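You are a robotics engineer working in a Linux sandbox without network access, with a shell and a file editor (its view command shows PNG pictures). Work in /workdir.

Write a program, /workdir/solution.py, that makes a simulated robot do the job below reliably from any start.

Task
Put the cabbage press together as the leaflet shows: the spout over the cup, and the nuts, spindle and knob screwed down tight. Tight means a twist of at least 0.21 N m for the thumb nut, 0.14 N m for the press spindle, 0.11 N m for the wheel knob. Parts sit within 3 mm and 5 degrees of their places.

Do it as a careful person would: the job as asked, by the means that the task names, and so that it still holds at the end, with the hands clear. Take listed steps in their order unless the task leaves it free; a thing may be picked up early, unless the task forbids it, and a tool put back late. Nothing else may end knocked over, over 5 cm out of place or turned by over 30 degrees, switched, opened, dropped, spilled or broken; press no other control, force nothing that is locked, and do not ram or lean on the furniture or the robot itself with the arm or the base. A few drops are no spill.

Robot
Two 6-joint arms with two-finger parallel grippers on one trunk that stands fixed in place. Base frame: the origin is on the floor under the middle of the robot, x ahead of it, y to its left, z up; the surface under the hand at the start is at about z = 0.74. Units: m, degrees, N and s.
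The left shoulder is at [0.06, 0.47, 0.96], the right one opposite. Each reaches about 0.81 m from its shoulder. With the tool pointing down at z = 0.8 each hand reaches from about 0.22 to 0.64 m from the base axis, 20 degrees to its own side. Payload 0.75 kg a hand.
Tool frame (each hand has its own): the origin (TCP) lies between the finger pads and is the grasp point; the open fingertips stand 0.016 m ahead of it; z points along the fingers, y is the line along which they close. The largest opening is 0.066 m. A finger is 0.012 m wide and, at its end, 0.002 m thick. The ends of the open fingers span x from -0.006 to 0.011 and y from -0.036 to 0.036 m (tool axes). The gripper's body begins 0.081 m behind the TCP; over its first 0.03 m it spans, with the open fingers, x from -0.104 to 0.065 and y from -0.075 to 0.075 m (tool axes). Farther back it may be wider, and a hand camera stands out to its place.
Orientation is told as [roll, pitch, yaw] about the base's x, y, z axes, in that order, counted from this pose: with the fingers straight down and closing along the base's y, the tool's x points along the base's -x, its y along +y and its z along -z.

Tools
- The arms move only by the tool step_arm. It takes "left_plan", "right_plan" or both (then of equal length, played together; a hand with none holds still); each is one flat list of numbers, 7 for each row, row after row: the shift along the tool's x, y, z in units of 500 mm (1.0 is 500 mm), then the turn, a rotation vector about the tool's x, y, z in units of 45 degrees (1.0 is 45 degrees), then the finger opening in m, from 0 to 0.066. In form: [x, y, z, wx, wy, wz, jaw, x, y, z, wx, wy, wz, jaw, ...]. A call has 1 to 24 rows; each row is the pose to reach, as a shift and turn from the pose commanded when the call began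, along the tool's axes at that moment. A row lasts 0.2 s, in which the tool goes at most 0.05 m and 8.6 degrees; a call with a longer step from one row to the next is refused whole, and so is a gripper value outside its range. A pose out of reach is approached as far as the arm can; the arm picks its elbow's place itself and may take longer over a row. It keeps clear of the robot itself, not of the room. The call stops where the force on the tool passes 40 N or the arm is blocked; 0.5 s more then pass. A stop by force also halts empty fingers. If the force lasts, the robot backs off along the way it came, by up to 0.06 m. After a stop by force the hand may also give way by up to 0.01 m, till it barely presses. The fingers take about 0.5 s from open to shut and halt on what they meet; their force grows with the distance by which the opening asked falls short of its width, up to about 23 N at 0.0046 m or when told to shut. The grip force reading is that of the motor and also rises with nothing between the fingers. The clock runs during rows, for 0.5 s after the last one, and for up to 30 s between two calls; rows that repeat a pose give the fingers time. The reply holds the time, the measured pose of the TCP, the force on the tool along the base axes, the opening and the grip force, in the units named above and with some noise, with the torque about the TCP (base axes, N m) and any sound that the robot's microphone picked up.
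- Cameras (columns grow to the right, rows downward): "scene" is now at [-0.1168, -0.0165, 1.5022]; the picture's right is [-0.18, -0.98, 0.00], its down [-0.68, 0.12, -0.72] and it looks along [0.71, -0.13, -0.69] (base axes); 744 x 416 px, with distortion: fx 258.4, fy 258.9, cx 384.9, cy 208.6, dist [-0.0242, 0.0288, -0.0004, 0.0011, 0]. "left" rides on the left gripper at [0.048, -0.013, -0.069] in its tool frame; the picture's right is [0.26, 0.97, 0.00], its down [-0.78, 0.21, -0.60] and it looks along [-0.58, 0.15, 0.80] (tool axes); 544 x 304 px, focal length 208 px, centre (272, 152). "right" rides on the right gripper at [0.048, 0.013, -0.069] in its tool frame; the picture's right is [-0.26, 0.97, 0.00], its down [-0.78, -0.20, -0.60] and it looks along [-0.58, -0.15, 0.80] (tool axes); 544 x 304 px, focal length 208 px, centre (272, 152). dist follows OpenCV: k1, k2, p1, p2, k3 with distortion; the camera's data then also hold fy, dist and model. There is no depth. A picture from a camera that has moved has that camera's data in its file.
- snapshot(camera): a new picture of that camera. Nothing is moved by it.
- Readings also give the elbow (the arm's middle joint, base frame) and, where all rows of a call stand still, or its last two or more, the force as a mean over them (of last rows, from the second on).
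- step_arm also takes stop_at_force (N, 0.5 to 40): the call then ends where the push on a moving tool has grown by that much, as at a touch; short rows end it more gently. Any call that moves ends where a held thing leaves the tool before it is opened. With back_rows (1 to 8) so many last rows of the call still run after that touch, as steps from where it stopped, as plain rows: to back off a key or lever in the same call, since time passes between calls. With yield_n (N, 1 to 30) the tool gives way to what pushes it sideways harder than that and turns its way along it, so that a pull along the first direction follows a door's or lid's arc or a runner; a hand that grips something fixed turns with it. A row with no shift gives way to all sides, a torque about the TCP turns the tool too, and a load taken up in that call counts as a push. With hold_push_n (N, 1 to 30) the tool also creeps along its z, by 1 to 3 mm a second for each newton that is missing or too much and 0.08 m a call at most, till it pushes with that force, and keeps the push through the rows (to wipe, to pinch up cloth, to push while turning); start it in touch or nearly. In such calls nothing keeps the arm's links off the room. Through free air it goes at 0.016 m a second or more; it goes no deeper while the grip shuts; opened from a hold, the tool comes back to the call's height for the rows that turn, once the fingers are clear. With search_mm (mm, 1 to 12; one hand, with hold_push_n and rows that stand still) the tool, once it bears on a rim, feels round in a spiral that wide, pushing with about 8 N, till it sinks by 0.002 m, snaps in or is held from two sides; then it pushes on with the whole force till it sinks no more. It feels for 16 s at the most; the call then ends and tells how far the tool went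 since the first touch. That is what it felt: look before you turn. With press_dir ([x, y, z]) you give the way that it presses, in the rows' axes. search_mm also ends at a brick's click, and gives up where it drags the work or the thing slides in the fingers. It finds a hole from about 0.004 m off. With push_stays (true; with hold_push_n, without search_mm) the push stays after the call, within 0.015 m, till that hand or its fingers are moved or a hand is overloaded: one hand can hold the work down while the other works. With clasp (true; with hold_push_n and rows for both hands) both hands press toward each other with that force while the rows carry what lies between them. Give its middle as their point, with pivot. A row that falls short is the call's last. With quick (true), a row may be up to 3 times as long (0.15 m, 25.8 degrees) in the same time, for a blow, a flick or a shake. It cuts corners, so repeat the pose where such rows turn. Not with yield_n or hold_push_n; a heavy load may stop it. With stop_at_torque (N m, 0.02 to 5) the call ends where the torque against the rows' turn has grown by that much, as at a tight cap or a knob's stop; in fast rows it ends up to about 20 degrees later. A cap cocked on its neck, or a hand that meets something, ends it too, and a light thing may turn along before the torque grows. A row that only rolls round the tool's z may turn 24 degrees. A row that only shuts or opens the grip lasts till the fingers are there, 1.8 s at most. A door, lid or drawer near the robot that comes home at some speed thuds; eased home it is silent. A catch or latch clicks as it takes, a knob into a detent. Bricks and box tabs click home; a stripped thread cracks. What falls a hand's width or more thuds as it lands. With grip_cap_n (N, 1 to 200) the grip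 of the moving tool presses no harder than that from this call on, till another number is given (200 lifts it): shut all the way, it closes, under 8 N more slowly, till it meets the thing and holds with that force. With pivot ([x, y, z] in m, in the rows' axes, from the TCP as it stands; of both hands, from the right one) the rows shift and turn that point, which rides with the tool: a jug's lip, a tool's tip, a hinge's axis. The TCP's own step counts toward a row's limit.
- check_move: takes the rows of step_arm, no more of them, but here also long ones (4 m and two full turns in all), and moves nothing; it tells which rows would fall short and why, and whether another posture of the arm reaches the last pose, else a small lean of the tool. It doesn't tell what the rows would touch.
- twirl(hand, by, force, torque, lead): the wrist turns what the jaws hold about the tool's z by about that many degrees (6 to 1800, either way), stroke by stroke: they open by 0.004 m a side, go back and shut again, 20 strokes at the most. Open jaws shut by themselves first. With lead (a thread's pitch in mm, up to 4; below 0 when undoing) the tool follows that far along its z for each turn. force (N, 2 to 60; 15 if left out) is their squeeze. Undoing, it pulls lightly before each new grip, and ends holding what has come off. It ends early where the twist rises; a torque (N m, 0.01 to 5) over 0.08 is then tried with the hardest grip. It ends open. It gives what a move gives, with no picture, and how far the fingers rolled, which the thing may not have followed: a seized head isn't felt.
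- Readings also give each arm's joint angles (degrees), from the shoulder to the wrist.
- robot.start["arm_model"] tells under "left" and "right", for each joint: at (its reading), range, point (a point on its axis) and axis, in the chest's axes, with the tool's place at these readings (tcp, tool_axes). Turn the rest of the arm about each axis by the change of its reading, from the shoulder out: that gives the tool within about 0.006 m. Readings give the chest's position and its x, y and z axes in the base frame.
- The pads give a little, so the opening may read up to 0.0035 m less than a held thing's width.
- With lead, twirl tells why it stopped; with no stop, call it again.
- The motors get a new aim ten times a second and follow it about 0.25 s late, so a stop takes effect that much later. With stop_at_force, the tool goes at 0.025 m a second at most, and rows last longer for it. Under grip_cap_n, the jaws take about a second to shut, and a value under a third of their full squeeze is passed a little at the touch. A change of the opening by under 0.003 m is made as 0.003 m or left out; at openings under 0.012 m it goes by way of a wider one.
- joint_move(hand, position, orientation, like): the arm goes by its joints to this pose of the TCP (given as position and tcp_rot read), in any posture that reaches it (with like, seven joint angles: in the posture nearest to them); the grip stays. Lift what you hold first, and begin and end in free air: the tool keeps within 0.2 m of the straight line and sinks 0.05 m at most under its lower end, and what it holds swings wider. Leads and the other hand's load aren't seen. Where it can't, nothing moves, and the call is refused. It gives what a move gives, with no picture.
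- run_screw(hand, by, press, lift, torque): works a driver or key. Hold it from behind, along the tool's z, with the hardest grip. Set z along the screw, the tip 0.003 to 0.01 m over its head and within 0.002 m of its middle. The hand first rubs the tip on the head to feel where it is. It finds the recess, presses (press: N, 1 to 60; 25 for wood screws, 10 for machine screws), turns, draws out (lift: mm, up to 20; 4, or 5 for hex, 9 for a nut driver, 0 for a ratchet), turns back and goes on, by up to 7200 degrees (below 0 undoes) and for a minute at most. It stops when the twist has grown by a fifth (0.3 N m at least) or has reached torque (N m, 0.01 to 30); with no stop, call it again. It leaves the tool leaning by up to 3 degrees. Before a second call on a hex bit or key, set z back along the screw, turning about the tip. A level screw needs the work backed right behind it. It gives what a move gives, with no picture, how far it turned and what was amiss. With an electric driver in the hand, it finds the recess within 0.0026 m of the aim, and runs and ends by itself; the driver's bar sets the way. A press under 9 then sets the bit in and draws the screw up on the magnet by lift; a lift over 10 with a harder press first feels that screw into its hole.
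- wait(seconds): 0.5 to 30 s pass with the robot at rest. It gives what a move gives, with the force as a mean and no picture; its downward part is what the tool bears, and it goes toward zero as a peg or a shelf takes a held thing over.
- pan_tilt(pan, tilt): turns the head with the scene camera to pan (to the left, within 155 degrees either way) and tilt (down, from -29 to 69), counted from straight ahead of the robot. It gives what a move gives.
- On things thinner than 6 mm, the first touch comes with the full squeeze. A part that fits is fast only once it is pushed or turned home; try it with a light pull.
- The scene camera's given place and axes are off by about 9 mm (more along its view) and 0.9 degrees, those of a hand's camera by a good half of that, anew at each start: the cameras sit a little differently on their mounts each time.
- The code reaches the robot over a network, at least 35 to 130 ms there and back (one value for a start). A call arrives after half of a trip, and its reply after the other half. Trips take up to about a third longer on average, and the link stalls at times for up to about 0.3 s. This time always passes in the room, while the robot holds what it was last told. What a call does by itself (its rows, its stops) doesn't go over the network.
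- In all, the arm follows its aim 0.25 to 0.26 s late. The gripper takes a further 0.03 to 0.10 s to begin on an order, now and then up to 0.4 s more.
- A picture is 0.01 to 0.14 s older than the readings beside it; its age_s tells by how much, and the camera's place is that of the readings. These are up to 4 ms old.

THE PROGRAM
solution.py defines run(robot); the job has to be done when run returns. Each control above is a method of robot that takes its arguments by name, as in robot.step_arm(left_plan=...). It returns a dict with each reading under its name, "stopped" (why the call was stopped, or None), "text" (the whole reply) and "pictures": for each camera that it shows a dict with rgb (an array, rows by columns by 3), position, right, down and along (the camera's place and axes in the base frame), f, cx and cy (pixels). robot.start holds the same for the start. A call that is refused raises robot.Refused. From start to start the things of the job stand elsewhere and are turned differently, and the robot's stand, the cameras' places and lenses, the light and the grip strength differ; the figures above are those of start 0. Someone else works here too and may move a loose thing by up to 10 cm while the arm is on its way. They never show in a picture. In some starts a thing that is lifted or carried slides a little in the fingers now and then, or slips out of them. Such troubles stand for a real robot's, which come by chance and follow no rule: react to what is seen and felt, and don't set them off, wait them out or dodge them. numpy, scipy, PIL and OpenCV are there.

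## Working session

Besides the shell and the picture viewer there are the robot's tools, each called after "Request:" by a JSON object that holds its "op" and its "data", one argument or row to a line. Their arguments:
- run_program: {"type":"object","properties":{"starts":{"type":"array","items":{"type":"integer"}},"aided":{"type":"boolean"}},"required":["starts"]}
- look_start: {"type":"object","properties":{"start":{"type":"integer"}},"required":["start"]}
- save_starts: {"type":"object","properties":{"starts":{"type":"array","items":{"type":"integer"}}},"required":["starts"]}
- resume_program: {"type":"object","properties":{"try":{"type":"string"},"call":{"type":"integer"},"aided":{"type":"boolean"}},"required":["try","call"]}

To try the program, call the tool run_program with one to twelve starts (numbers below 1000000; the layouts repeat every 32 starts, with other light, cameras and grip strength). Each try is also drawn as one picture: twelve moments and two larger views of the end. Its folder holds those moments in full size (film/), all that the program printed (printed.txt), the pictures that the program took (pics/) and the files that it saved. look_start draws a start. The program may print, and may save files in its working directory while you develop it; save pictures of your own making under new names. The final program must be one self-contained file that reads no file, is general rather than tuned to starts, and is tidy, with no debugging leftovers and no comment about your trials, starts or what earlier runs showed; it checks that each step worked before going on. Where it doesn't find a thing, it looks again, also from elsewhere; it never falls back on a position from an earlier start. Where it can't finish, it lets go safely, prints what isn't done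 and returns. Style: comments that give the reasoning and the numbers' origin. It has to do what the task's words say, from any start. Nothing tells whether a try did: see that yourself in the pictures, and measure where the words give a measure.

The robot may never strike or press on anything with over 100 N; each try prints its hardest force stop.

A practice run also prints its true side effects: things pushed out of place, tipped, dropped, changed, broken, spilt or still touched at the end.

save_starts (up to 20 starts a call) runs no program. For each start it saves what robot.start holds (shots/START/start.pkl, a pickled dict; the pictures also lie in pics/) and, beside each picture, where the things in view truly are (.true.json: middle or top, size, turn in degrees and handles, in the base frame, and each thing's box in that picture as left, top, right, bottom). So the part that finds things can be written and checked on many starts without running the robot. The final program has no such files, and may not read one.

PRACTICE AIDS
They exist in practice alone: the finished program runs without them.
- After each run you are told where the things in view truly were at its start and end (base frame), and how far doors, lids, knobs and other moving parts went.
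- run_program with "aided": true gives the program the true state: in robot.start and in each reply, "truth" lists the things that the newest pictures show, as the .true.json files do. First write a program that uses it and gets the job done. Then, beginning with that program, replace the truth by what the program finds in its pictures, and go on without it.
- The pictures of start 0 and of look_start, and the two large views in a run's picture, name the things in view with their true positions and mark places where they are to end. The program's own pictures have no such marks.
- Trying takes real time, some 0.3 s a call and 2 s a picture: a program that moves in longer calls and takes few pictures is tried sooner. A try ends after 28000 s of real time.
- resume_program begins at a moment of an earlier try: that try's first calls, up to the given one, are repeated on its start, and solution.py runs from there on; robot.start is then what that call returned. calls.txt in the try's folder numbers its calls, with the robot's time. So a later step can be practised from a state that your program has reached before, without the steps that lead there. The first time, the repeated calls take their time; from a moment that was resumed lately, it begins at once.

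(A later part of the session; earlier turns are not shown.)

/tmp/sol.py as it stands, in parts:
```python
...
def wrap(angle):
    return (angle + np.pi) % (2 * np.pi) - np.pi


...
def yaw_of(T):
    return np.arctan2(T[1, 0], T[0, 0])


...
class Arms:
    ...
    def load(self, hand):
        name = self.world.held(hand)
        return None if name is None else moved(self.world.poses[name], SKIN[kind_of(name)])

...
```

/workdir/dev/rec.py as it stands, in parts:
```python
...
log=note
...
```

Request:
{"op": "run_program", "data": {
  "starts": [216,217,218,219,220,221,222,223,224,225,226,227],
  "aided": true
}}

```text
start 216: the program ran to its end; ended at 1499 s after 836 calls; force stops 0; side effects: none; picture: runs/059_start216/film.png
truly, at the start (base frame, m): juice cup middle [0.392, -0.142, 0.753], turned -36.0 degrees; juice pan middle [0.382, 0.288, 0.755], turned -54.0 degrees; slatted press basket middle [0.568, 0.285, 0.771], turned 16.0 degrees; press plunger middle [0.29, -0.107, 0.772], turned -106.0 degrees; column sleeve middle [0.585, -0.133, 0.812], turned -87.0 degrees; column sleeve middle [0.587, -0.188, 0.812], turned -87.0 degrees; cross beam middle [0.493, -0.193, 0.748], turned -96.0 degrees; hand wheel middle [0.365, -0.247, 0.747], turned -93.0 degrees; thumb nut middle [0.296, 0.133, 0.747], turned 112.0 degrees; thumb nut middle [0.306, 0.004, 0.747], turned 37.0 degrees; press spindle middle [0.311, -0.222, 0.781], turned 6.0 degrees; wheel knob middle [0.422, 0.486, 0.751], turned 111.0 degrees; press base middle [0.469, 0.06, 0.823], turned -90.0 degrees; peg board middle [0.587, -0.193, 0.758], turned -87.0 degrees
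truly, at the end (base frame, m): juice cup middle [0.409, 0.055, 0.767], turned -153.0 degrees; juice pan middle [0.479, 0.056, 0.795], turned -91.0 degrees; slatted press basket middle [0.488, 0.055, 0.821], turned 93.0 degrees; press plunger middle [0.489, 0.054, 0.827], turned -92.0 degrees; column sleeve middle [0.487, 0.141, 0.814], turned -53.0 degrees; column sleeve middle [0.49, -0.029, 0.814], turned -53.0 degrees; cross beam middle [0.489, 0.056, 0.883], turned -89.0 degrees; hand wheel middle [0.488, 0.056, 0.924], turned -162.0 degrees; thumb nut middle [0.487, 0.141, 0.898], turned 43.0 degrees; thumb nut middle [0.49, -0.029, 0.898], turned 31.0 degrees; press spindle middle [0.489, 0.056, 0.902], turned 127.0 degrees; wheel knob middle [0.489, 0.056, 0.942], turned -68.0 degrees; purple pot lid middle [0.397, 0.605, 0.755], turned -90.0 degrees; blue pot lid middle [0.31, 0.655, 0.755], turned -90.0 degrees; yellow dip pot middle [0.485, 0.605, 0.762], turned -90.0 degrees; red dip pot middle [0.57, 0.52, 0.762], turned -90.0 degrees
Trouble: the plunger is not where it was.
Trouble: the right arm was stopped: stopped in row 1 (right hand): the held thing left the tool; the commanded pose is now the measured one.
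All parts are in and screwed down.

start 217: the program ran to its end; ended at 1280 s after 783 calls; force stops 0; side effects: none; picture: runs/059_start217/film.png
truly, at the start (base frame, m): juice cup middle [0.35, 0.362, 0.753], turned 48.0 degrees; juice pan middle [0.379, 0.176, 0.755], turned -70.0 degrees; slatted press basket middle [0.545, 0.159, 0.771], turned -170.0 degrees; press plunger middle [0.309, -0.217, 0.772], turned 56.0 degrees; column sleeve middle [0.534, -0.193, 0.812], turned -81.0 degrees; column sleeve middle [0.543, -0.248, 0.812], turned -81.0 degrees; cross beam middle [0.431, -0.302, 0.748], turned -74.0 degrees; hand wheel middle [0.307, -0.403, 0.747], turned 107.0 degrees; thumb nut middle [0.337, 0.057, 0.747], turned 142.0 degrees; thumb nut middle [0.278, -0.125, 0.747], turned -19.0 degrees; press spindle middle [0.631, -0.335, 0.754], turned 73.0 degrees; wheel knob middle [0.584, 0.312, 0.751], turned -115.0 degrees; press base middle [0.469, -0.04, 0.823], turned -90.0 degrees; peg board middle [0.543, -0.253, 0.758], turned -81.0 degrees
truly, at the end (base frame, m): juice cup middle [0.406, -0.03, 0.767], turned -134.0 degrees; juice pan middle [0.476, -0.032, 0.795], turned -81.0 degrees; slatted press basket middle [0.486, -0.03, 0.821], turned 176.0 degrees; press plunger middle [0.486, -0.028, 0.827], turned 160.0 degrees; column sleeve middle [0.486, 0.055, 0.814], turned -128.0 degrees; column sleeve middle [0.485, -0.115, 0.814], turned -90.0 degrees; cross beam middle [0.485, -0.032, 0.883], turned 90.0 degrees; hand wheel middle [0.485, -0.031, 0.924], turned 15.0 degrees; thumb nut middle [0.486, 0.054, 0.898], turned 108.0 degrees; thumb nut middle [0.485, -0.116, 0.898], turned -40.0 degrees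; press spindle middle [0.485, -0.032, 0.902], turned -83.0 degrees; wheel knob middle [0.485, -0.032, 0.942], turned -162.0 degrees; purple pot lid middle [0.397, 0.505, 0.755], turned -90.0 degrees; blue pot lid middle [0.31, 0.555, 0.755], turned -90.0 degrees; yellow dip pot middle [0.485, 0.505, 0.762], turned -90.0 degrees; red pot lid middle [0.397, 0.59, 0.755], turned -90.0 degrees
Trouble: the nut left is not where it was.
Trouble: lifting the wheel: stopped in row 4 (right hand): the held thing left the tool; the commanded pose is now the measured one.
All parts are in and screwed down.

start 218: the program ran to its end; ended at 1331 s after 781 calls; force stops 0; side effects: none; picture: runs/059_start218/film.png
truly, at the start (base frame, m): juice cup middle [0.328, 0.13, 0.753], turned -43.0 degrees; juice pan middle [0.352, 0.292, 0.755], turned -65.0 degrees; slatted press basket middle [0.521, 0.284, 0.771], turned 94.0 degrees; press plunger middle [0.326, -0.115, 0.772], turned -24.0 degrees; column sleeve middle [0.581, -0.088, 0.812], turned -83.0 degrees; column sleeve middle [0.588, -0.143, 0.812], turned -83.0 degrees; cross beam middle [0.481, -0.172, 0.748], turned -83.0 degrees; hand wheel middle [0.347, -0.24, 0.747], turned -85.0 degrees; thumb nut middle [0.322, 0.04, 0.747], turned -134.0 degrees; thumb nut middle [0.261, -0.226, 0.747], turned -136.0 degrees; press spindle middle [0.529, -0.159, 0.76], turned 13.0 degrees; wheel knob middle [0.448, 0.418, 0.751], turned 91.0 degrees; press base middle [0.469, 0.06, 0.823], turned -90.0 degrees; peg board middle [0.589, -0.148, 0.758], turned -83.0 degrees
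truly, at the end (base frame, m): juice cup middle [0.405, 0.055, 0.767], turned 19.0 degrees; juice pan middle [0.474, 0.056, 0.795], turned -86.0 degrees; slatted press basket middle [0.484, 0.057, 0.821], turned 155.0 degrees; press plunger middle [0.485, 0.057, 0.827], turned -8.0 degrees; column sleeve middle [0.482, 0.142, 0.814], turned -79.0 degrees; column sleeve middle [0.486, -0.029, 0.814], turned -53.0 degrees; cross beam middle [0.484, 0.056, 0.883], turned 91.0 degrees; hand wheel middle [0.483, 0.056, 0.924], turned 165.0 degrees; thumb nut middle [0.482, 0.142, 0.898], turned -175.0 degrees; thumb nut middle [0.486, -0.028, 0.898], turned -82.0 degrees; press spindle middle [0.484, 0.056, 0.902], turned -105.0 degrees; wheel knob middle [0.484, 0.056, 0.942], turned 62.0 degrees; purple pot lid middle [0.397, 0.605, 0.755], turned -90.0 degrees; blue pot lid middle [0.31, 0.655, 0.755], turned -90.0 degrees; yellow dip pot middle [0.485, 0.605, 0.762], turned -90.0 degrees; red dip pot middle [0.57, 0.52, 0.762], turned -90.0 degrees
Trouble: the spindle does not sit right.
All parts are in and screwed down.

start 219: the program ran to its end; ended at 1375 s after 719 calls; force stops 0; side effects: none; picture: runs/059_start219/film.png
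truly, at the start (base frame, m): juice cup middle [0.368, 0.052, 0.753], turned -96.0 degrees; juice pan middle [0.401, 0.211, 0.755], turned -65.0 degrees; slatted press basket middle [0.469, 0.377, 0.771], turned -66.0 degrees; press plunger middle [0.374, -0.167, 0.772], turned -96.0 degrees; column sleeve middle [0.658, -0.181, 0.812], turned -100.0 degrees; column sleeve middle [0.648, -0.235, 0.812], turned -100.0 degrees; cross beam middle [0.533, -0.241, 0.748], turned 101.0 degrees; hand wheel middle [0.416, -0.293, 0.747], turned 99.0 degrees; thumb nut middle [0.382, -0.046, 0.747], turned -144.0 degrees; thumb nut middle [0.321, -0.064, 0.747], turned 143.0 degrees; press spindle middle [0.643, -0.041, 0.754], turned -86.0 degrees; wheel knob middle [0.635, 0.33, 0.751], turned -83.0 degrees; press base middle [0.519, 0.01, 0.823], turned -90.0 degrees; peg board middle [0.647, -0.24, 0.758], turned -100.0 degrees
truly, at the end (base frame, m): juice cup middle [0.458, 0.023, 0.767], turned -99.0 degrees; juice pan middle [0.527, 0.02, 0.795], turned -96.0 degrees; slatted press basket middle [0.537, 0.019, 0.821], turned 158.0 degrees; press plunger middle [0.538, 0.02, 0.827], turned 156.0 degrees; column sleeve middle [0.542, 0.104, 0.814], turned -135.0 degrees; column sleeve middle [0.532, -0.065, 0.814], turned -71.0 degrees; cross beam middle [0.536, 0.019, 0.883], turned 87.0 degrees; hand wheel middle [0.416, -0.293, 0.747], turned 99.0 degrees; thumb nut middle [0.542, 0.104, 0.898], turned 178.0 degrees; thumb nut middle [0.532, -0.066, 0.898], turned -152.0 degrees; press spindle middle [0.676, -0.047, 0.754], turned 109.0 degrees; wheel knob middle [0.635, 0.33, 0.751], turned -83.0 degrees; blue pot lid middle [0.36, 0.605, 0.755], turned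 -90.0 degrees; purple pot lid middle [0.447, 0.555, 0.755], turned -90.0 degrees; yellow dip pot middle [0.535, 0.555, 0.762], turned -90.0 degrees; red pot lid middle [0.447, 0.64, 0.755], turned -90.0 degrees
Trouble: the grip on the spindle is 12 mm wide.
Trouble: no way was found to put the spindle in.
Trouble: the grip on the spindle is 12 mm wide.
Trouble: no way was found to put the spindle in.
Trouble: no way was found to put the spindle in.
Trouble: no way was found to put the spindle in.
Not done: the spindle is not in; the wheel is not in; the knob is not in.

start 220: the program ran to its end; ended at 1403 s after 853 calls; force stops 1, the hardest at 40 N; side effects: none; picture: runs/059_start220/film.png
truly, at the start (base frame, m): juice cup middle [0.336, 0.173, 0.753], turned -108.0 degrees; juice pan middle [0.401, 0.311, 0.755], turned -65.0 degrees; slatted press basket middle [0.605, 0.352, 0.771], turned -137.0 degrees; press plunger middle [0.36, -0.068, 0.772], turned -28.0 degrees; column sleeve middle [0.601, -0.059, 0.812], turned -69.0 degrees; column sleeve middle [0.621, -0.11, 0.812], turned -69.0 degrees; cross beam middle [0.464, -0.144, 0.748], turned -87.0 degrees; hand wheel middle [0.357, -0.196, 0.747], turned -104.0 degrees; thumb nut middle [0.323, 0.043, 0.747], turned -75.0 degrees; thumb nut middle [0.353, 0.105, 0.747], turned -79.0 degrees; press spindle middle [0.664, -0.256, 0.754], turned -155.0 degrees; wheel knob middle [0.492, 0.437, 0.751], turned -31.0 degrees; press base middle [0.519, 0.11, 0.823], turned -90.0 degrees
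truly, at the end (base frame, m): juice cup middle [0.464, 0.095, 0.767], turned -60.0 degrees; juice pan middle [0.534, 0.101, 0.795], turned -76.0 degrees; slatted press basket middle [0.543, 0.102, 0.821], turned -86.0 degrees; press plunger middle [0.542, 0.102, 0.827], turned -10.0 degrees; column sleeve middle [0.535, 0.189, 0.814], turned -15.0 degrees; column sleeve middle [0.552, 0.019, 0.814], turned -43.0 degrees; cross beam middle [0.543, 0.104, 0.883], turned 96.0 degrees; hand wheel middle [0.543, 0.104, 0.924], turned 126.0 degrees; thumb nut middle [0.552, 0.019, 0.898], turned -77.0 degrees; thumb nut middle [0.535, 0.188, 0.898], turned -137.0 degrees; press spindle middle [0.543, 0.104, 0.902], turned -124.0 degrees; wheel knob middle [0.543, 0.104, 0.942], turned 5.0 degrees; purple pot lid middle [0.447, 0.655, 0.755], turned -90.0 degrees; blue pot lid middle [0.36, 0.705, 0.755], turned -90.0 degrees
Trouble: sliding the press: stopped in row 5 (left hand): the arm was blocked (hand on something outside); the commanded pose is now the measured one.
Trouble: sliding the press: stopped in row 7 (right hand): the force on the tool passed its limit at 40 N (the readings are from after the stop); the commanded pose is now the measured one.
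All parts are in and screwed down.

start 221: the program ran to its end; ended at 1166 s after 678 calls; force stops 0; side effects: none; picture: runs/059_start221/film.png
truly, at the start (base frame, m): juice cup middle [0.717, 0.338, 0.753], turned 179.0 degrees; juice pan middle [0.541, 0.465, 0.755], turned -115.0 degrees; slatted press basket middle [0.598, 0.306, 0.771], turned 5.0 degrees; press plunger middle [0.375, -0.012, 0.772], turned -19.0 degrees; column sleeve middle [0.679, -0.071, 0.812], turned -97.0 degrees; column sleeve middle [0.672, -0.126, 0.812], turned -97.0 degrees; cross beam middle [0.54, -0.128, 0.748], turned -95.0 degrees; hand wheel middle [0.428, -0.164, 0.747], turned 39.0 degrees; thumb nut middle [0.475, -0.046, 0.747], turned -144.0 degrees; thumb nut middle [0.383, 0.1, 0.747], turned 115.0 degrees; press spindle middle [0.589, -0.161, 0.753], turned -153.0 degrees; wheel knob middle [0.403, 0.173, 0.751], turned 71.0 degrees; press base middle [0.569, 0.11, 0.823], turned -90.0 degrees; peg board middle [0.671, -0.131, 0.758], turned -97.0 degrees
truly, at the end (base frame, m): juice cup middle [0.504, 0.097, 0.767], turned -139.0 degrees; juice pan middle [0.574, 0.097, 0.795], turned -98.0 degrees; slatted press basket middle [0.582, 0.095, 0.821], turned -59.0 degrees; press plunger middle [0.582, 0.094, 0.827], turned 9.0 degrees; column sleeve middle [0.585, 0.182, 0.814], turned -90.0 degrees; column sleeve middle [0.583, 0.011, 0.814], turned -45.0 degrees; cross beam middle [0.584, 0.097, 0.883], turned -91.0 degrees; hand wheel middle [0.428, -0.164, 0.747], turned 39.0 degrees; thumb nut middle [0.403, 0.235, 0.747], turned 94.0 degrees; thumb nut middle [0.585, 0.181, 0.898], turned 146.0 degrees; press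 spindle middle [0.604, -0.176, 0.753], turned -159.0 degrees; wheel knob middle [0.442, 0.295, 0.751], turned 131.0 degrees
Trouble: the nut right lies badly in the hand.
Trouble: the nut right is not where it was.
Trouble: the nut right is not where it was.
Trouble: the nut right is not where it was.
Trouble: the nut right is not where it was.
Trouble: the nut right is not where it was.
Trouble: sliding the press: stopped in row 4 (left hand): the arm was blocked; the commanded pose is now the measured one.
Not done: the nut right is not in; the spindle is not in; the wheel is not in; the knob is not in.

start 222: the program ran to its end; ended at 1649 s after 939 calls; force stops 0; side effects: none; picture: runs/059_start222/film.png
truly, at the start (base frame, m): juice cup middle [0.379, 0.221, 0.753], turned 145.0 degrees; juice pan middle [0.358, 0.4, 0.755], turned 174.0 degrees; slatted press basket middle [0.66, 0.42, 0.771], turned 70.0 degrees; press plunger middle [0.365, -0.032, 0.772], turned -164.0 degrees; column sleeve middle [0.583, -0.069, 0.812], turned -63.0 degrees; column sleeve middle [0.608, -0.117, 0.812], turned -63.0 degrees; cross beam middle [0.488, -0.121, 0.748], turned -91.0 degrees; hand wheel middle [0.339, -0.201, 0.747], turned -154.0 degrees; thumb nut middle [0.542, 0.268, 0.747], turned 117.0 degrees; thumb nut middle [0.333, 0.128, 0.747], turned -36.0 degrees; press spindle middle [0.432, -0.124, 0.754], turned -144.0 degrees; wheel knob middle [0.538, 0.327, 0.751], turned -155.0 degrees; press base middle [0.519, 0.11, 0.823], turned -90.0 degrees; peg board middle [0.611, -0.122, 0.758], turned -63.0 degrees
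truly, at the end (base frame, m): juice cup middle [0.46, 0.095, 0.767], turned 146.0 degrees; juice pan middle [0.529, 0.098, 0.795], turned -85.0 degrees; slatted press basket middle [0.539, 0.098, 0.821], turned 36.0 degrees; press plunger middle [0.54, 0.099, 0.827], turned -121.0 degrees; column sleeve middle [0.533, 0.183, 0.814], turned -154.0 degrees; column sleeve middle [0.543, 0.013, 0.814], turned -3.0 degrees; cross beam middle [0.538, 0.098, 0.883], turned -87.0 degrees; hand wheel middle [0.538, 0.098, 0.924], turned 95.0 degrees; thumb nut middle [0.533, 0.183, 0.898], turned 69.0 degrees; thumb nut middle [0.543, 0.014, 0.898], turned 91.0 degrees; press spindle middle [0.538, 0.098, 0.902], turned 87.0 degrees; wheel knob middle [0.538, 0.098, 0.942], turned -166.0 degrees; purple pot lid middle [0.447, 0.655, 0.755], turned -90.0 degrees; blue pot lid middle [0.36, 0.705, 0.755], turned -90.0 degrees
Trouble: the left arm was stopped: stopped in row 5 (left hand): the held thing left the tool; the commanded pose is now the measured one.
Trouble: lifting the sleeve right: stopped in row 4 (right hand): the held thing left the tool; the commanded pose is now the measured one.
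Trouble: the beam does not go all the way down.
Trouble: the wheel is not where it was.
All parts are in and screwed down.

start 223: the program ran to its end; ended at 1689 s after 847 calls; force stops 0; side effects: none; picture: runs/059_start223/film.png
truly, at the start (base frame, m): juice cup middle [0.301, 0.143, 0.753], turned -177.0 degrees; juice pan middle [0.355, 0.269, 0.755], turned 7.0 degrees; slatted press basket middle [0.619, 0.363, 0.771], turned 158.0 degrees; press plunger middle [0.305, -0.128, 0.772], turned -94.0 degrees; column sleeve middle [0.574, -0.162, 0.812], turned -91.0 degrees; column sleeve middle [0.573, -0.217, 0.812], turned -91.0 degrees; cross beam middle [0.466, -0.251, 0.748], turned 68.0 degrees; hand wheel middle [0.346, -0.303, 0.747], turned -90.0 degrees; thumb nut middle [0.301, -0.001, 0.747], turned -114.0 degrees; thumb nut middle [0.324, -0.21, 0.747], turned -174.0 degrees; press spindle middle [0.353, -0.275, 0.759], turned 44.0 degrees; wheel knob middle [0.564, 0.193, 0.751], turned -69.0 degrees; press base middle [0.469, 0.01, 0.823], turned -90.0 degrees; peg board middle [0.573, -0.222, 0.758], turned -91.0 degrees; press leaflet middle [0.741, 0.037, 0.873], turned -90.0 degrees
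truly, at the end (base frame, m): juice cup middle [0.406, -0.002, 0.767], turned 65.0 degrees; juice pan middle [0.475, 0.001, 0.795], turned -89.0 degrees; slatted press basket middle [0.485, 0.001, 0.821], turned 86.0 degrees; press plunger middle [0.486, 0.001, 0.827], turned -61.0 degrees; column sleeve middle [0.482, 0.086, 0.814], turned -101.0 degrees; column sleeve middle [0.487, -0.084, 0.814], turned -70.0 degrees; cross beam middle [0.485, 0.002, 0.883], turned -89.0 degrees; hand wheel middle [0.484, 0.002, 0.924], turned 46.0 degrees; thumb nut middle [0.482, 0.086, 0.898], turned 107.0 degrees; thumb nut middle [0.488, -0.083, 0.898], turned -114.0 degrees; press spindle middle [0.485, 0.002, 0.902], turned -58.0 degrees; wheel knob middle [0.485, 0.002, 0.942], turned -64.0 degrees; purple pot lid middle [0.397, 0.555, 0.755], turned -90.0 degrees; blue pot lid middle [0.31, 0.605, 0.755], turned -90.0 degrees; yellow dip pot middle [0.485, 0.555, 0.762], turned -90.0 degrees; red pot lid middle [0.397, 0.64, 0.755], turned -90.0 degrees
Trouble: the nut right is not where it was.
All parts are in and screwed down.

start 224: the program ran to its end; ended at 1533 s after 916 calls; force stops 0; side effects: none; picture: runs/059_start224/film.png
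truly, at the start (base frame, m): juice cup middle [0.361, -0.075, 0.753], turned -97.0 degrees; juice pan middle [0.408, 0.359, 0.755], turned 159.0 degrees; slatted press basket middle [0.629, 0.366, 0.771], turned -71.0 degrees; press plunger middle [0.376, -0.202, 0.772], turned -165.0 degrees; column sleeve middle [0.653, -0.148, 0.812], turned -104.0 degrees; column sleeve middle [0.639, -0.201, 0.812], turned -104.0 degrees; cross beam middle [0.5, -0.238, 0.748], turned -69.0 degrees; hand wheel middle [0.366, -0.335, 0.747], turned 2.0 degrees; thumb nut middle [0.382, 0.149, 0.747], turned -89.0 degrees; thumb nut middle [0.388, 0.076, 0.747], turned 41.0 degrees; press spindle middle [0.635, -0.055, 0.756], turned -15.0 degrees; wheel knob middle [0.654, 0.228, 0.751], turned -4.0 degrees; peg board middle [0.638, -0.206, 0.758], turned -104.0 degrees; press base middle [0.519, 0.01, 0.823], turned -90.0 degrees
truly, at the end (base frame, m): juice cup middle [0.455, 0.002, 0.767], turned -81.0 degrees; juice pan middle [0.524, 0.005, 0.795], turned -89.0 degrees; slatted press basket middle [0.533, 0.004, 0.821], turned -67.0 degrees; press plunger middle [0.535, 0.005, 0.827], turned 137.0 degrees; column sleeve middle [0.532, 0.09, 0.814], turned -73.0 degrees; column sleeve middle [0.537, -0.08, 0.814], turned -88.0 degrees; cross beam middle [0.534, 0.005, 0.883], turned -88.0 degrees; hand wheel middle [0.534, 0.004, 0.924], turned 155.0 degrees; thumb nut middle [0.531, 0.09, 0.898], turned -162.0 degrees; thumb nut middle [0.537, -0.08, 0.898], turned 84.0 degrees; press spindle middle [0.534, 0.005, 0.902], turned 175.0 degrees; wheel knob middle [0.534, 0.005, 0.942], turned -48.0 degrees; blue pot lid middle [0.36, 0.605, 0.755], turned -90.0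 degrees; purple pot lid middle [0.447, 0.555, 0.755], turned -90.0 degrees; yellow dip pot middle [0.535, 0.555, 0.762], turned -90.0 degrees; red pot lid middle [0.447, 0.64, 0.755], turned -90.0 degrees
Trouble: the nut right lies badly in the hand.
Trouble: lifting the beam: stopped in row 4 (right hand): the held thing left the tool; the commanded pose is now the measured one.
Trouble: the beam does not sit right.
Trouble: the right hand was stopped: out of reach.
Trouble: the grip on the spindle is 0 mm wide.
All parts are in and screwed down.

start 225: the program ran to its end; ended at 1371 s after 785 calls; force stops 0; side effects: none; picture: runs/059_start225/film.png
truly, at the start (base frame, m): juice cup middle [0.327, 0.082, 0.753], turned 43.0 degrees; juice pan middle [0.359, 0.271, 0.755], turned 130.0 degrees; slatted press basket middle [0.534, 0.207, 0.771], turned -111.0 degrees; press plunger middle [0.314, -0.159, 0.772], turned -13.0 degrees; column sleeve middle [0.58, -0.162, 0.812], turned -107.0 degrees; column sleeve middle [0.564, -0.215, 0.812], turned -107.0 degrees; cross beam middle [0.441, -0.254, 0.748], turned -90.0 degrees; hand wheel middle [0.358, -0.292, 0.747], turned 90.0 degrees; thumb nut middle [0.261, -0.038, 0.747], turned 67.0 degrees; thumb nut middle [0.327, -0.053, 0.747], turned -167.0 degrees; press spindle middle [0.623, -0.173, 0.753], turned 24.0 degrees; wheel knob middle [0.471, 0.396, 0.751], turned -175.0 degrees; peg board middle [0.562, -0.219, 0.758], turned -107.0 degrees; press base middle [0.469, 0.01, 0.823], turned -90.0 degrees; press leaflet middle [0.761, 0.082, 0.873], turned -93.0 degrees
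truly, at the end (base frame, m): juice cup middle [0.413, -0.005, 0.767], turned -89.0 degrees; juice pan middle [0.482, 0.0, 0.795], turned -92.0 degrees; slatted press basket middle [0.492, -0.001, 0.821], turned -150.0 degrees; press plunger middle [0.493, 0.0, 0.827], turned 52.0 degrees; column sleeve middle [0.485, 0.085, 0.814], turned -154.0 degrees; column sleeve middle [0.497, -0.085, 0.814], turned -109.0 degrees; cross beam middle [0.492, 0.001, 0.883], turned 94.0 degrees; hand wheel middle [0.492, 0.0, 0.924], turned -11.0 degrees; thumb nut middle [0.486, 0.085, 0.898], turned 140.0 degrees; thumb nut middle [0.498, -0.085, 0.898], turned -72.0 degrees; press spindle middle [0.492, 0.001, 0.902], turned -156.0 degrees; wheel knob middle [0.492, 0.001, 0.943], turned 38.0 degrees; purple pot lid middle [0.397, 0.555, 0.755], turned -90.0 degrees; blue pot lid middle [0.31, 0.605, 0.755], turned -90.0 degrees; yellow dip pot middle [0.485, 0.555, 0.762], turned -90.0 degrees; red pot lid middle [0.397, 0.64, 0.755], turned -90.0 degrees
All parts are in and screwed down.

start 226: the program ran to its end; ended at 1278 s after 752 calls; force stops 1, the hardest at 40 N; side effects: none; picture: runs/059_start226/film.png
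truly, at the start (base frame, m): juice cup middle [0.323, 0.076, 0.753], turned 69.0 degrees; juice pan middle [0.383, 0.302, 0.755], turned -107.0 degrees; slatted press basket middle [0.436, 0.493, 0.771], turned 7.0 degrees; press plunger middle [0.302, -0.123, 0.772], turned 69.0 degrees; column sleeve middle [0.533, -0.114, 0.812], turned -84.0 degrees; column sleeve middle [0.539, -0.168, 0.812], turned -84.0 degrees; cross beam middle [0.467, -0.201, 0.748], turned -89.0 degrees; hand wheel middle [0.347, -0.295, 0.747], turned 163.0 degrees; thumb nut middle [0.396, -0.146, 0.747], turned -96.0 degrees; thumb nut middle [0.307, -0.014, 0.747], turned 118.0 degrees; press spindle middle [0.599, -0.207, 0.753], turned -100.0 degrees; wheel knob middle [0.302, 0.176, 0.751], turned 77.0 degrees; peg board middle [0.54, -0.173, 0.758], turned -84.0 degrees; press base middle [0.469, 0.06, 0.823], turned -90.0 degrees
truly, at the end (base frame, m): juice cup middle [0.405, 0.055, 0.767], turned 82.0 degrees; juice pan middle [0.474, 0.054, 0.795], turned -86.0 degrees; slatted press basket middle [0.484, 0.055, 0.821], turned 45.0 degrees; press plunger middle [0.485, 0.056, 0.827], turned 114.0 degrees; column sleeve middle [0.485, 0.14, 0.814], turned -126.0 degrees; column sleeve middle [0.483, -0.031, 0.814], turned -54.0 degrees; cross beam middle [0.484, 0.054, 0.883], turned 89.0 degrees; hand wheel middle [0.483, 0.054, 0.924], turned 46.0 degrees; thumb nut middle [0.483, -0.03, 0.898], turned 165.0 degrees; thumb nut middle [0.485, 0.14, 0.898], turned 76.0 degrees; press spindle middle [0.484, 0.054, 0.902], turned -61.0 degrees; wheel knob middle [0.484, 0.054, 0.942], turned 49.0 degrees; purple pot lid middle [0.397, 0.605, 0.755], turned -90.0 degrees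; blue pot lid middle [0.31, 0.655, 0.755], turned -90.0 degrees; yellow dip pot middle [0.485, 0.605, 0.762], turned -90.0 degrees; red dip pot middle [0.57, 0.52, 0.762], turned -90.0 degrees
All parts are in and screwed down.

start 227: the program ran to its end; ended at 1380 s after 810 calls; force stops 0; side effects: none; picture: runs/059_start227/film.png
truly, at the start (base frame, m): juice cup middle [0.37, 0.115, 0.753], turned 48.0 degrees; juice pan middle [0.4, 0.262, 0.755], turned 3.0 degrees; slatted press basket middle [0.603, 0.343, 0.771], turned -138.0 degrees; press plunger middle [0.395, -0.165, 0.772], turned -167.0 degrees; column sleeve middle [0.657, -0.132, 0.812], turned -92.0 degrees; column sleeve middle [0.656, -0.187, 0.812], turned -92.0 degrees; cross beam middle [0.568, -0.248, 0.748], turned -98.0 degrees; hand wheel middle [0.412, -0.302, 0.747], turned -90.0 degrees; thumb nut middle [0.539, 0.171, 0.747], turned -154.0 degrees; thumb nut middle [0.364, 0.023, 0.747], turned -172.0 degrees; press spindle middle [0.674, -0.355, 0.754], turned 29.0 degrees; wheel knob middle [0.42, 0.424, 0.751], turned -162.0 degrees; press base middle [0.519, 0.01, 0.823], turned -90.0 degrees; peg board middle [0.655, -0.192, 0.758], turned -92.0 degrees
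truly, at the end (base frame, m): juice cup middle [0.458, 0.007, 0.767], turned 1.0 degrees; juice pan middle [0.526, 0.007, 0.795], turned -92.0 degrees; slatted press basket middle [0.536, 0.006, 0.821], turned 136.0 degrees; press plunger middle [0.537, 0.007, 0.827], turned -46.0 degrees; column sleeve middle [0.536, 0.091, 0.814], turned -98.0 degrees; column sleeve middle [0.537, -0.078, 0.814], turned 21.0 degrees; cross beam middle [0.536, 0.006, 0.883], turned -90.0 degrees; hand wheel middle [0.536, 0.006, 0.924], turned -128.0 degrees; thumb nut middle [0.536, 0.092, 0.898], turned 126.0 degrees; thumb nut middle [0.536, -0.078, 0.898], turned -162.0 degrees; press spindle middle [0.536, 0.006, 0.902], turned 151.0 degrees; wheel knob middle [0.536, 0.006, 0.942], turned -51.0 degrees; blue pot lid middle [0.36, 0.605, 0.755], turned -90.0 degrees; purple pot lid middle [0.447, 0.555, 0.755], turned -90.0 degrees; yellow dip pot middle [0.535, 0.555, 0.762], turned -90.0 degrees; red pot lid middle [0.447, 0.64, 0.755], turned -90.0 degrees
Trouble: the nut right lies badly in the hand.
Trouble: the beam is not where it was.
All parts are in and screwed down.
```

```bash
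cd /workdir/dev; export OMP_NUM_THREADS=1 OPENBLAS_NUM_THREADS=1; python3 sum.py 059 | cut -c1-700; cat > pan.py <<'E'
"""pan.py RUN: true yaw of the pan against the base over time"""
import sys,glob,re; from show import *
for d in sorted(glob.glob(f'/workdir/runs/{sys.argv[1]}_*')):
    acts={}; n=0
    for l in open(d+'/log.txt'):
        m=re.match(r'\s+#(\d+) ',l)
        if m: n=int(m[1])
        if l.startswith('ACTION'): acts[n]=' '.join(l.split()[1:3])
    out=[]; last=None; base=None
    for k in sorted(int(f.split('/')[-1][:-4]) for f in glob.glob(d+'/w/*.pkl')):
        w,cam,shot,truth=pickle.load(open(f'{d}/w/{k}.pkl','rb'))
        if 'pan' not in w.poses or w.parents['pan']!='base' or not truth: continue
        t={x['name']:x for x in truth}
        if 'juice pan' in t and 'press base' in t:
            rel=(t['juice pan']['yaw']-t['press base']['yaw']+180)%360-180; est=round(wrap(yaw_of(w.poses['pan'])-np.pi)/DEG,1)
            if last is None or abs(rel-last)>1.5: out.append(f"#{k}[{acts[max(a for a in acts if a<k)]}] {rel:.0f}/{est}"); last=rel
    print(d[-3:],*out,'| end',rel,est)
E
python3 pan.py 059
```

```text
216/24 front -0.26 board:10mm@(0.595,-0.186) lean 0 pan:16mm@(0.393,0.301) lean 0 | S266 cup:r0.9 pan:l0.2 bas:l-0.0 plu:l0.3 [627: the plunger is not where it was] plu:l0.5 ~nutL:l0.6 ~nutR:r1.2 >>0.36,-0.01 sleR:r0.2 sleL:r0.8 bea:r0.0 nutL:l0.1 nutR:r0.1 spi:r0.0 whe:r0.0 [2251: the right arm was stopped: stopped in row 1 (right] whe:r0.0 kno:l0.2 >>0.49,0.06  t 1499.1
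217/25 front -0.26 | S170 cup:l0.7 pan:l1.8 ~nutL:l0.7 >>0.38,0.02 bas:l-0.1 plu:r0.2 sleR:r0.0 sleL:r1.6 bea:r0.3 nutL:l0.2 [1175: the nut left is not where it was] nutL:l0.0 nutR:r0.1 spi:r1.8 whe:r0.3 [2105: lifting the wheel: stopped in row 4 (right hand):] whe:r0.3 kno:l0.0 >>0.49,-0.04  t 1280.1
218/26 front -0.26 | S210 cup:l0.2 pan:l0.2 bas:l0.0 plu:l0.5 ~nutL:l0.9 >>0.36,0.04 sleR:r0.3 sleL:r1.7 ~spi:r2.7 bea:r0.3 nutL:l0.1 nutR:r0.1 spi:r3.0 [1899: the spindle does not sit right] spi:l-0.1 whe:r0.4 kno:l0.0 >>0.49,0.06  t 1331.4
219/27 front -0.26 | S193 cup:l0.6 ~nutL:l1.4 >>0.47,0.00 pan:l0.3 bas:l0.3 plu:r0.5 sleR:r0.4 sleL:r2.9 bea:r0.9 nutL:l0.2 nutR:r0.2 ~spi:r14.6 [1775: the grip on the spindle is 12 mm wide] >>0.41,-0.05 >>0.41,-0.08 >>0.44,-0.07 >>0.41,0.05 [2133: no way was found to put the spindle in] ~spi:r14.7 [2188: the grip on the spindle is 12 mm wide] [2267: no way was found to put the spindle in] [2303: no way was found to put the spindle in] [2338: no way was found to put the spindle in] >>0.54,0.01  t 1374.7
220/28 front -0.25 | S168 cup:l0.2 pan:l0.2 bas:l0.1 plu:l0.4 ~bea:r1.3 ~nutL:l0.8 ~nutR:r1.5 >>0.41,0.01 sleR:r0.9 sleL:r1.6 bea:r0.3 >>0.41,0.05 nutL:l0.1 nutR:r0.1 ~spi:r2.7 spi:r1.7 whe:r0.9 kno:l0.1 >>0.54,0.10 [2556: sliding the press: stopped in row 5 (left hand): t] >>0.54,0.10 [2638: sliding the press: stopped in row 7 (right hand):] >>0.54,0.10  t 1402.7
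221/29 front -0.26 base:11mm@(0.559,0.112) lean 0 board:8mm@(0.663,-0.130) lean 0 nut left:9mm@(0.374,0.099) lean 0 sleeve left:8mm@(0.671,-0.070) lean 0 sleeve right:8mm@(0.664,-0.125) lean 0 wheel:9mm@(0.419,-0.163) lean 1 beam:10mm@(0.530,-0.128) lean 0 plunger:9mm@(0.366,-0.013) lean 0 cup:9mm@(0.708,0.337) lean 0 knob:9mm@(0.394,0.173) lean 0 nut right:9mm@(0.466,-0.046) lean 0 | S210 cup:l1.7 pan:l0.5 bas:l0.5 plu:l0.8 ~spi:r4.3 ~nutR:l9.2 [730: the nut right lies badly in the hand] ~nutR:l8.9 ~kno:l8.2 >>0.51,0.10 ~nutL:l2.2 ~bea:r1.4 >>0.44,0.01 sleR:r1.5 sleL:r2.9 bea:r0.9 nutL:l0.0 nutR:l1.2 [1863: the nut right is not where it was] nutR:l1.2 [1948: the nut right is not where it wa
222/30 front -0.26 base:11mm@(0.514,0.119) lean 0 board:12mm@(0.613,-0.111) lean 0 basket:18mm@(0.649,0.433) lean 0 knob:14mm@(0.529,0.338) lean 0 beam:9mm@(0.490,-0.113) lean 0 cup:9mm@(0.372,0.227) lean 0 nut left:13mm@(0.534,0.278) lean 0 sleeve left:11mm@(0.584,-0.058) lean 0 sleeve right:12mm@(0.610,-0.106) lean 0 | S292 cup:l0.2 pan:l0.3 bas:l-0.0 plu:l0.3 [740: the left arm was stopped: stopped in row 5 (left h] plu:l0.3 ~bea:r1.3 ~nutR:l1.3 >>0.40,0.04 sleR:r0.9 [1088: lifting the sleeve right: stopped in row 4 (right] sleR:r0.9 sleL:l2.8 bea:r0.8 [1596: the beam does not go all the way down] bea:r1.0 nutL:l0.0 nutR:l0.5 ~spi:r2.3 spi:r3.1 whe:r0.9 [2621: the wheel is not where it wa
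223/31 front -0.26 | S531 ~spi:r5.1 cup:l0.4 pan:l0.4 bas:l0.3 plu:l0.6 >>0.44,-0.03 sleR:r0.0 sleL:r1.6 bea:r0.3 nutL:l0.2 >>0.40,-0.04 nutR:r0.1 [2139: the nut right is not where it was] nutR:r0.2 spi:r3.9 whe:r0.0 kno:l0.5 >>0.48,0.01  t 1689.1
224/0 front -0.26 | S165 cup:l0.8 ~nutR:r1.8 [423: the nut right lies badly in the hand] ~nutR:r1.8 >>0.40,-0.03 pan:l0.3 bas:l0.0 plu:r0.1 sleR:r0.4 sleL:r0.9 bea:r0.0 [1083: lifting the beam: stopped in row 4 (right hand): t] bea:r0.0 [1344: the beam does not sit right] bea:r-0.0 nutL:l0.2 nutR:r0.1 ~spi:r8.3 [2116: the right hand was stopped: out of reach] ~spi:r9.5 [2175: the grip on the spindle is 0 mm wide] ~spi:r5.3 spi:r3.2 whe:r0.0 kno:l0.4 >>0.53,0.01  t 1533.4
225/1 front -0.26 | S185 cup:l0.4 pan:l0.4 bas:l0.3 plu:l1.1 >>0.48,-0.03 sleR:r0.2 sleL:r2.0 bea:r0.6 nutR:r0.2 >>0.41,-0.05 nutL:l0.2 spi:r3.2 whe:r0.0 kno:l0.8 >>0.49,0.01  t 1370.5
226/2 front -0.26 | S149 cup:l0.2 pan:l0.2 bas:l0.0 plu:l0.4 ~nutL:l1.1 ~sleL:r2.1 >>0.38,0.03 sleR:r0.0 sleL:l0.9 bea:r0.4 nutL:l0.0 nutR:r0.2 ~spi:r7.1 spi:r1.6 whe:r0.5 kno:l0.2 >>0.48,0.06  t 1277.8
227/3 front -0.26 | S140 cup:l0.6 ~nutR:r1.2 [329: the nut right lies badly in the hand] ~nutR:r1.2 >>0.47,0.04 pan:l0.1 bas:l-0.0 plu:r1.2 >>0.41,-0.05 sleR:r0.8 sleL:r1.5 bea:r0.0 [1078: the beam is not where it was] bea:r-0.0 nutL:l0.1 nutR:r0.0 spi:r2.1 whe:r0.0 kno:l0.8 >>0.54,0.01  t 1380.2
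216 #150[put basket] -1/-1.1 | end -2.0 -1.2
217 #134[relay nut] 10/2.3 | end 9.0 2.6
218 #134[put basket] 3/3.0 | end 3.0 2.9
219 #157[put basket] -3/-2.3 | end -3.0 -2.5
220 #122[put basket] 9/3.3 | end 8.0 3.6
221 #133[put basket] -4/0.7 #671[slide base] -7/0.6 | end -7.0 0.6
222 #164[put basket] 1/0.7 | end 2.0 1.3
223 #228[put basket] -2/-0.6 | end -1.0 -0.9
224 #191[put basket] -2/-1.4 | end -1.0 -1.3
225 #134[put basket] -6/0.4 | end -6.0 0.2
226 #123[put basket] 4/-1.5 | end 4.0 -1.7
227 #175[put basket] -2/-0.5 | end -2.0 -0.9
```

```bash
cd /workdir; ls; wc -l src/*.py; cat dev/pan.py; ls runs | tail -15
```

```text
bak
crop.py
dev
geo.pkl
kin0.py
lst.py
mounts.pkl
pics
runs
shots
solution.py
src
start0
v
views.pkl
   216 src/a_geometry.py
    84 src/b_chain.py
   206 src/c_pictures.py
   108 src/d_shapes.py
   178 src/e_world.py
   107 src/f_sight.py
   164 src/g2_plans.py
   342 src/g3_bench.py
    64 src/g_room.py
   265 src/h_arms.py
    92 src/i_eyes.py
   234 src/j_skills.py
   125 src/k_screws.py
   411 src/m_search.py
   185 src/n_job.py
  2781 total
"""pan.py RUN: true yaw of the pan against the base over time"""
import sys,glob,re; from show import *
for d in sorted(glob.glob(f'/workdir/runs/{sys.argv[1]}_*')):
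    acts={}; n=0
    for l in open(d+'/log.txt'):
        m=re.match(r'\s+#(\d+) ',l)
        if m: n=int(m[1])
        if l.startswith('ACTION'): acts[n]=' '.join(l.split()[1:3])
    out=[]; last=None; base=None
    for k in sorted(int(f.split('/')[-1][:-4]) for f in glob.glob(d+'/w/*.pkl')):
        w,cam,shot,truth=pickle.load(open(f'{d}/w/{k}.pkl','rb'))
        if 'pan' not in w.poses or w.parents['pan']!='base' or not truth: continue
        t={x['name']:x for x in truth}
        if 'juice pan' in t and 'press base' in t:
            rel=(t['juice pan']['yaw']-t['press base']['yaw']+180)%360-180; est=round(wrap(yaw_of(w.poses['pan'])-np.pi)/DEG,1)
            if last is None or abs(rel-last)>1.5: out.append(f"#{k}[{acts[max(a for a in acts if a<k)]}] {rel:.0f}/{est}"); last=rel
    print(d[-3:],*out,'| end',rel,est)
058_start206
058_start208
058_start210
059_start216
059_start217
059_start218
059_start219
059_start220
059_start221
059_start222
059_start223
059_start224
059_start225
059_start226
059_start227
```

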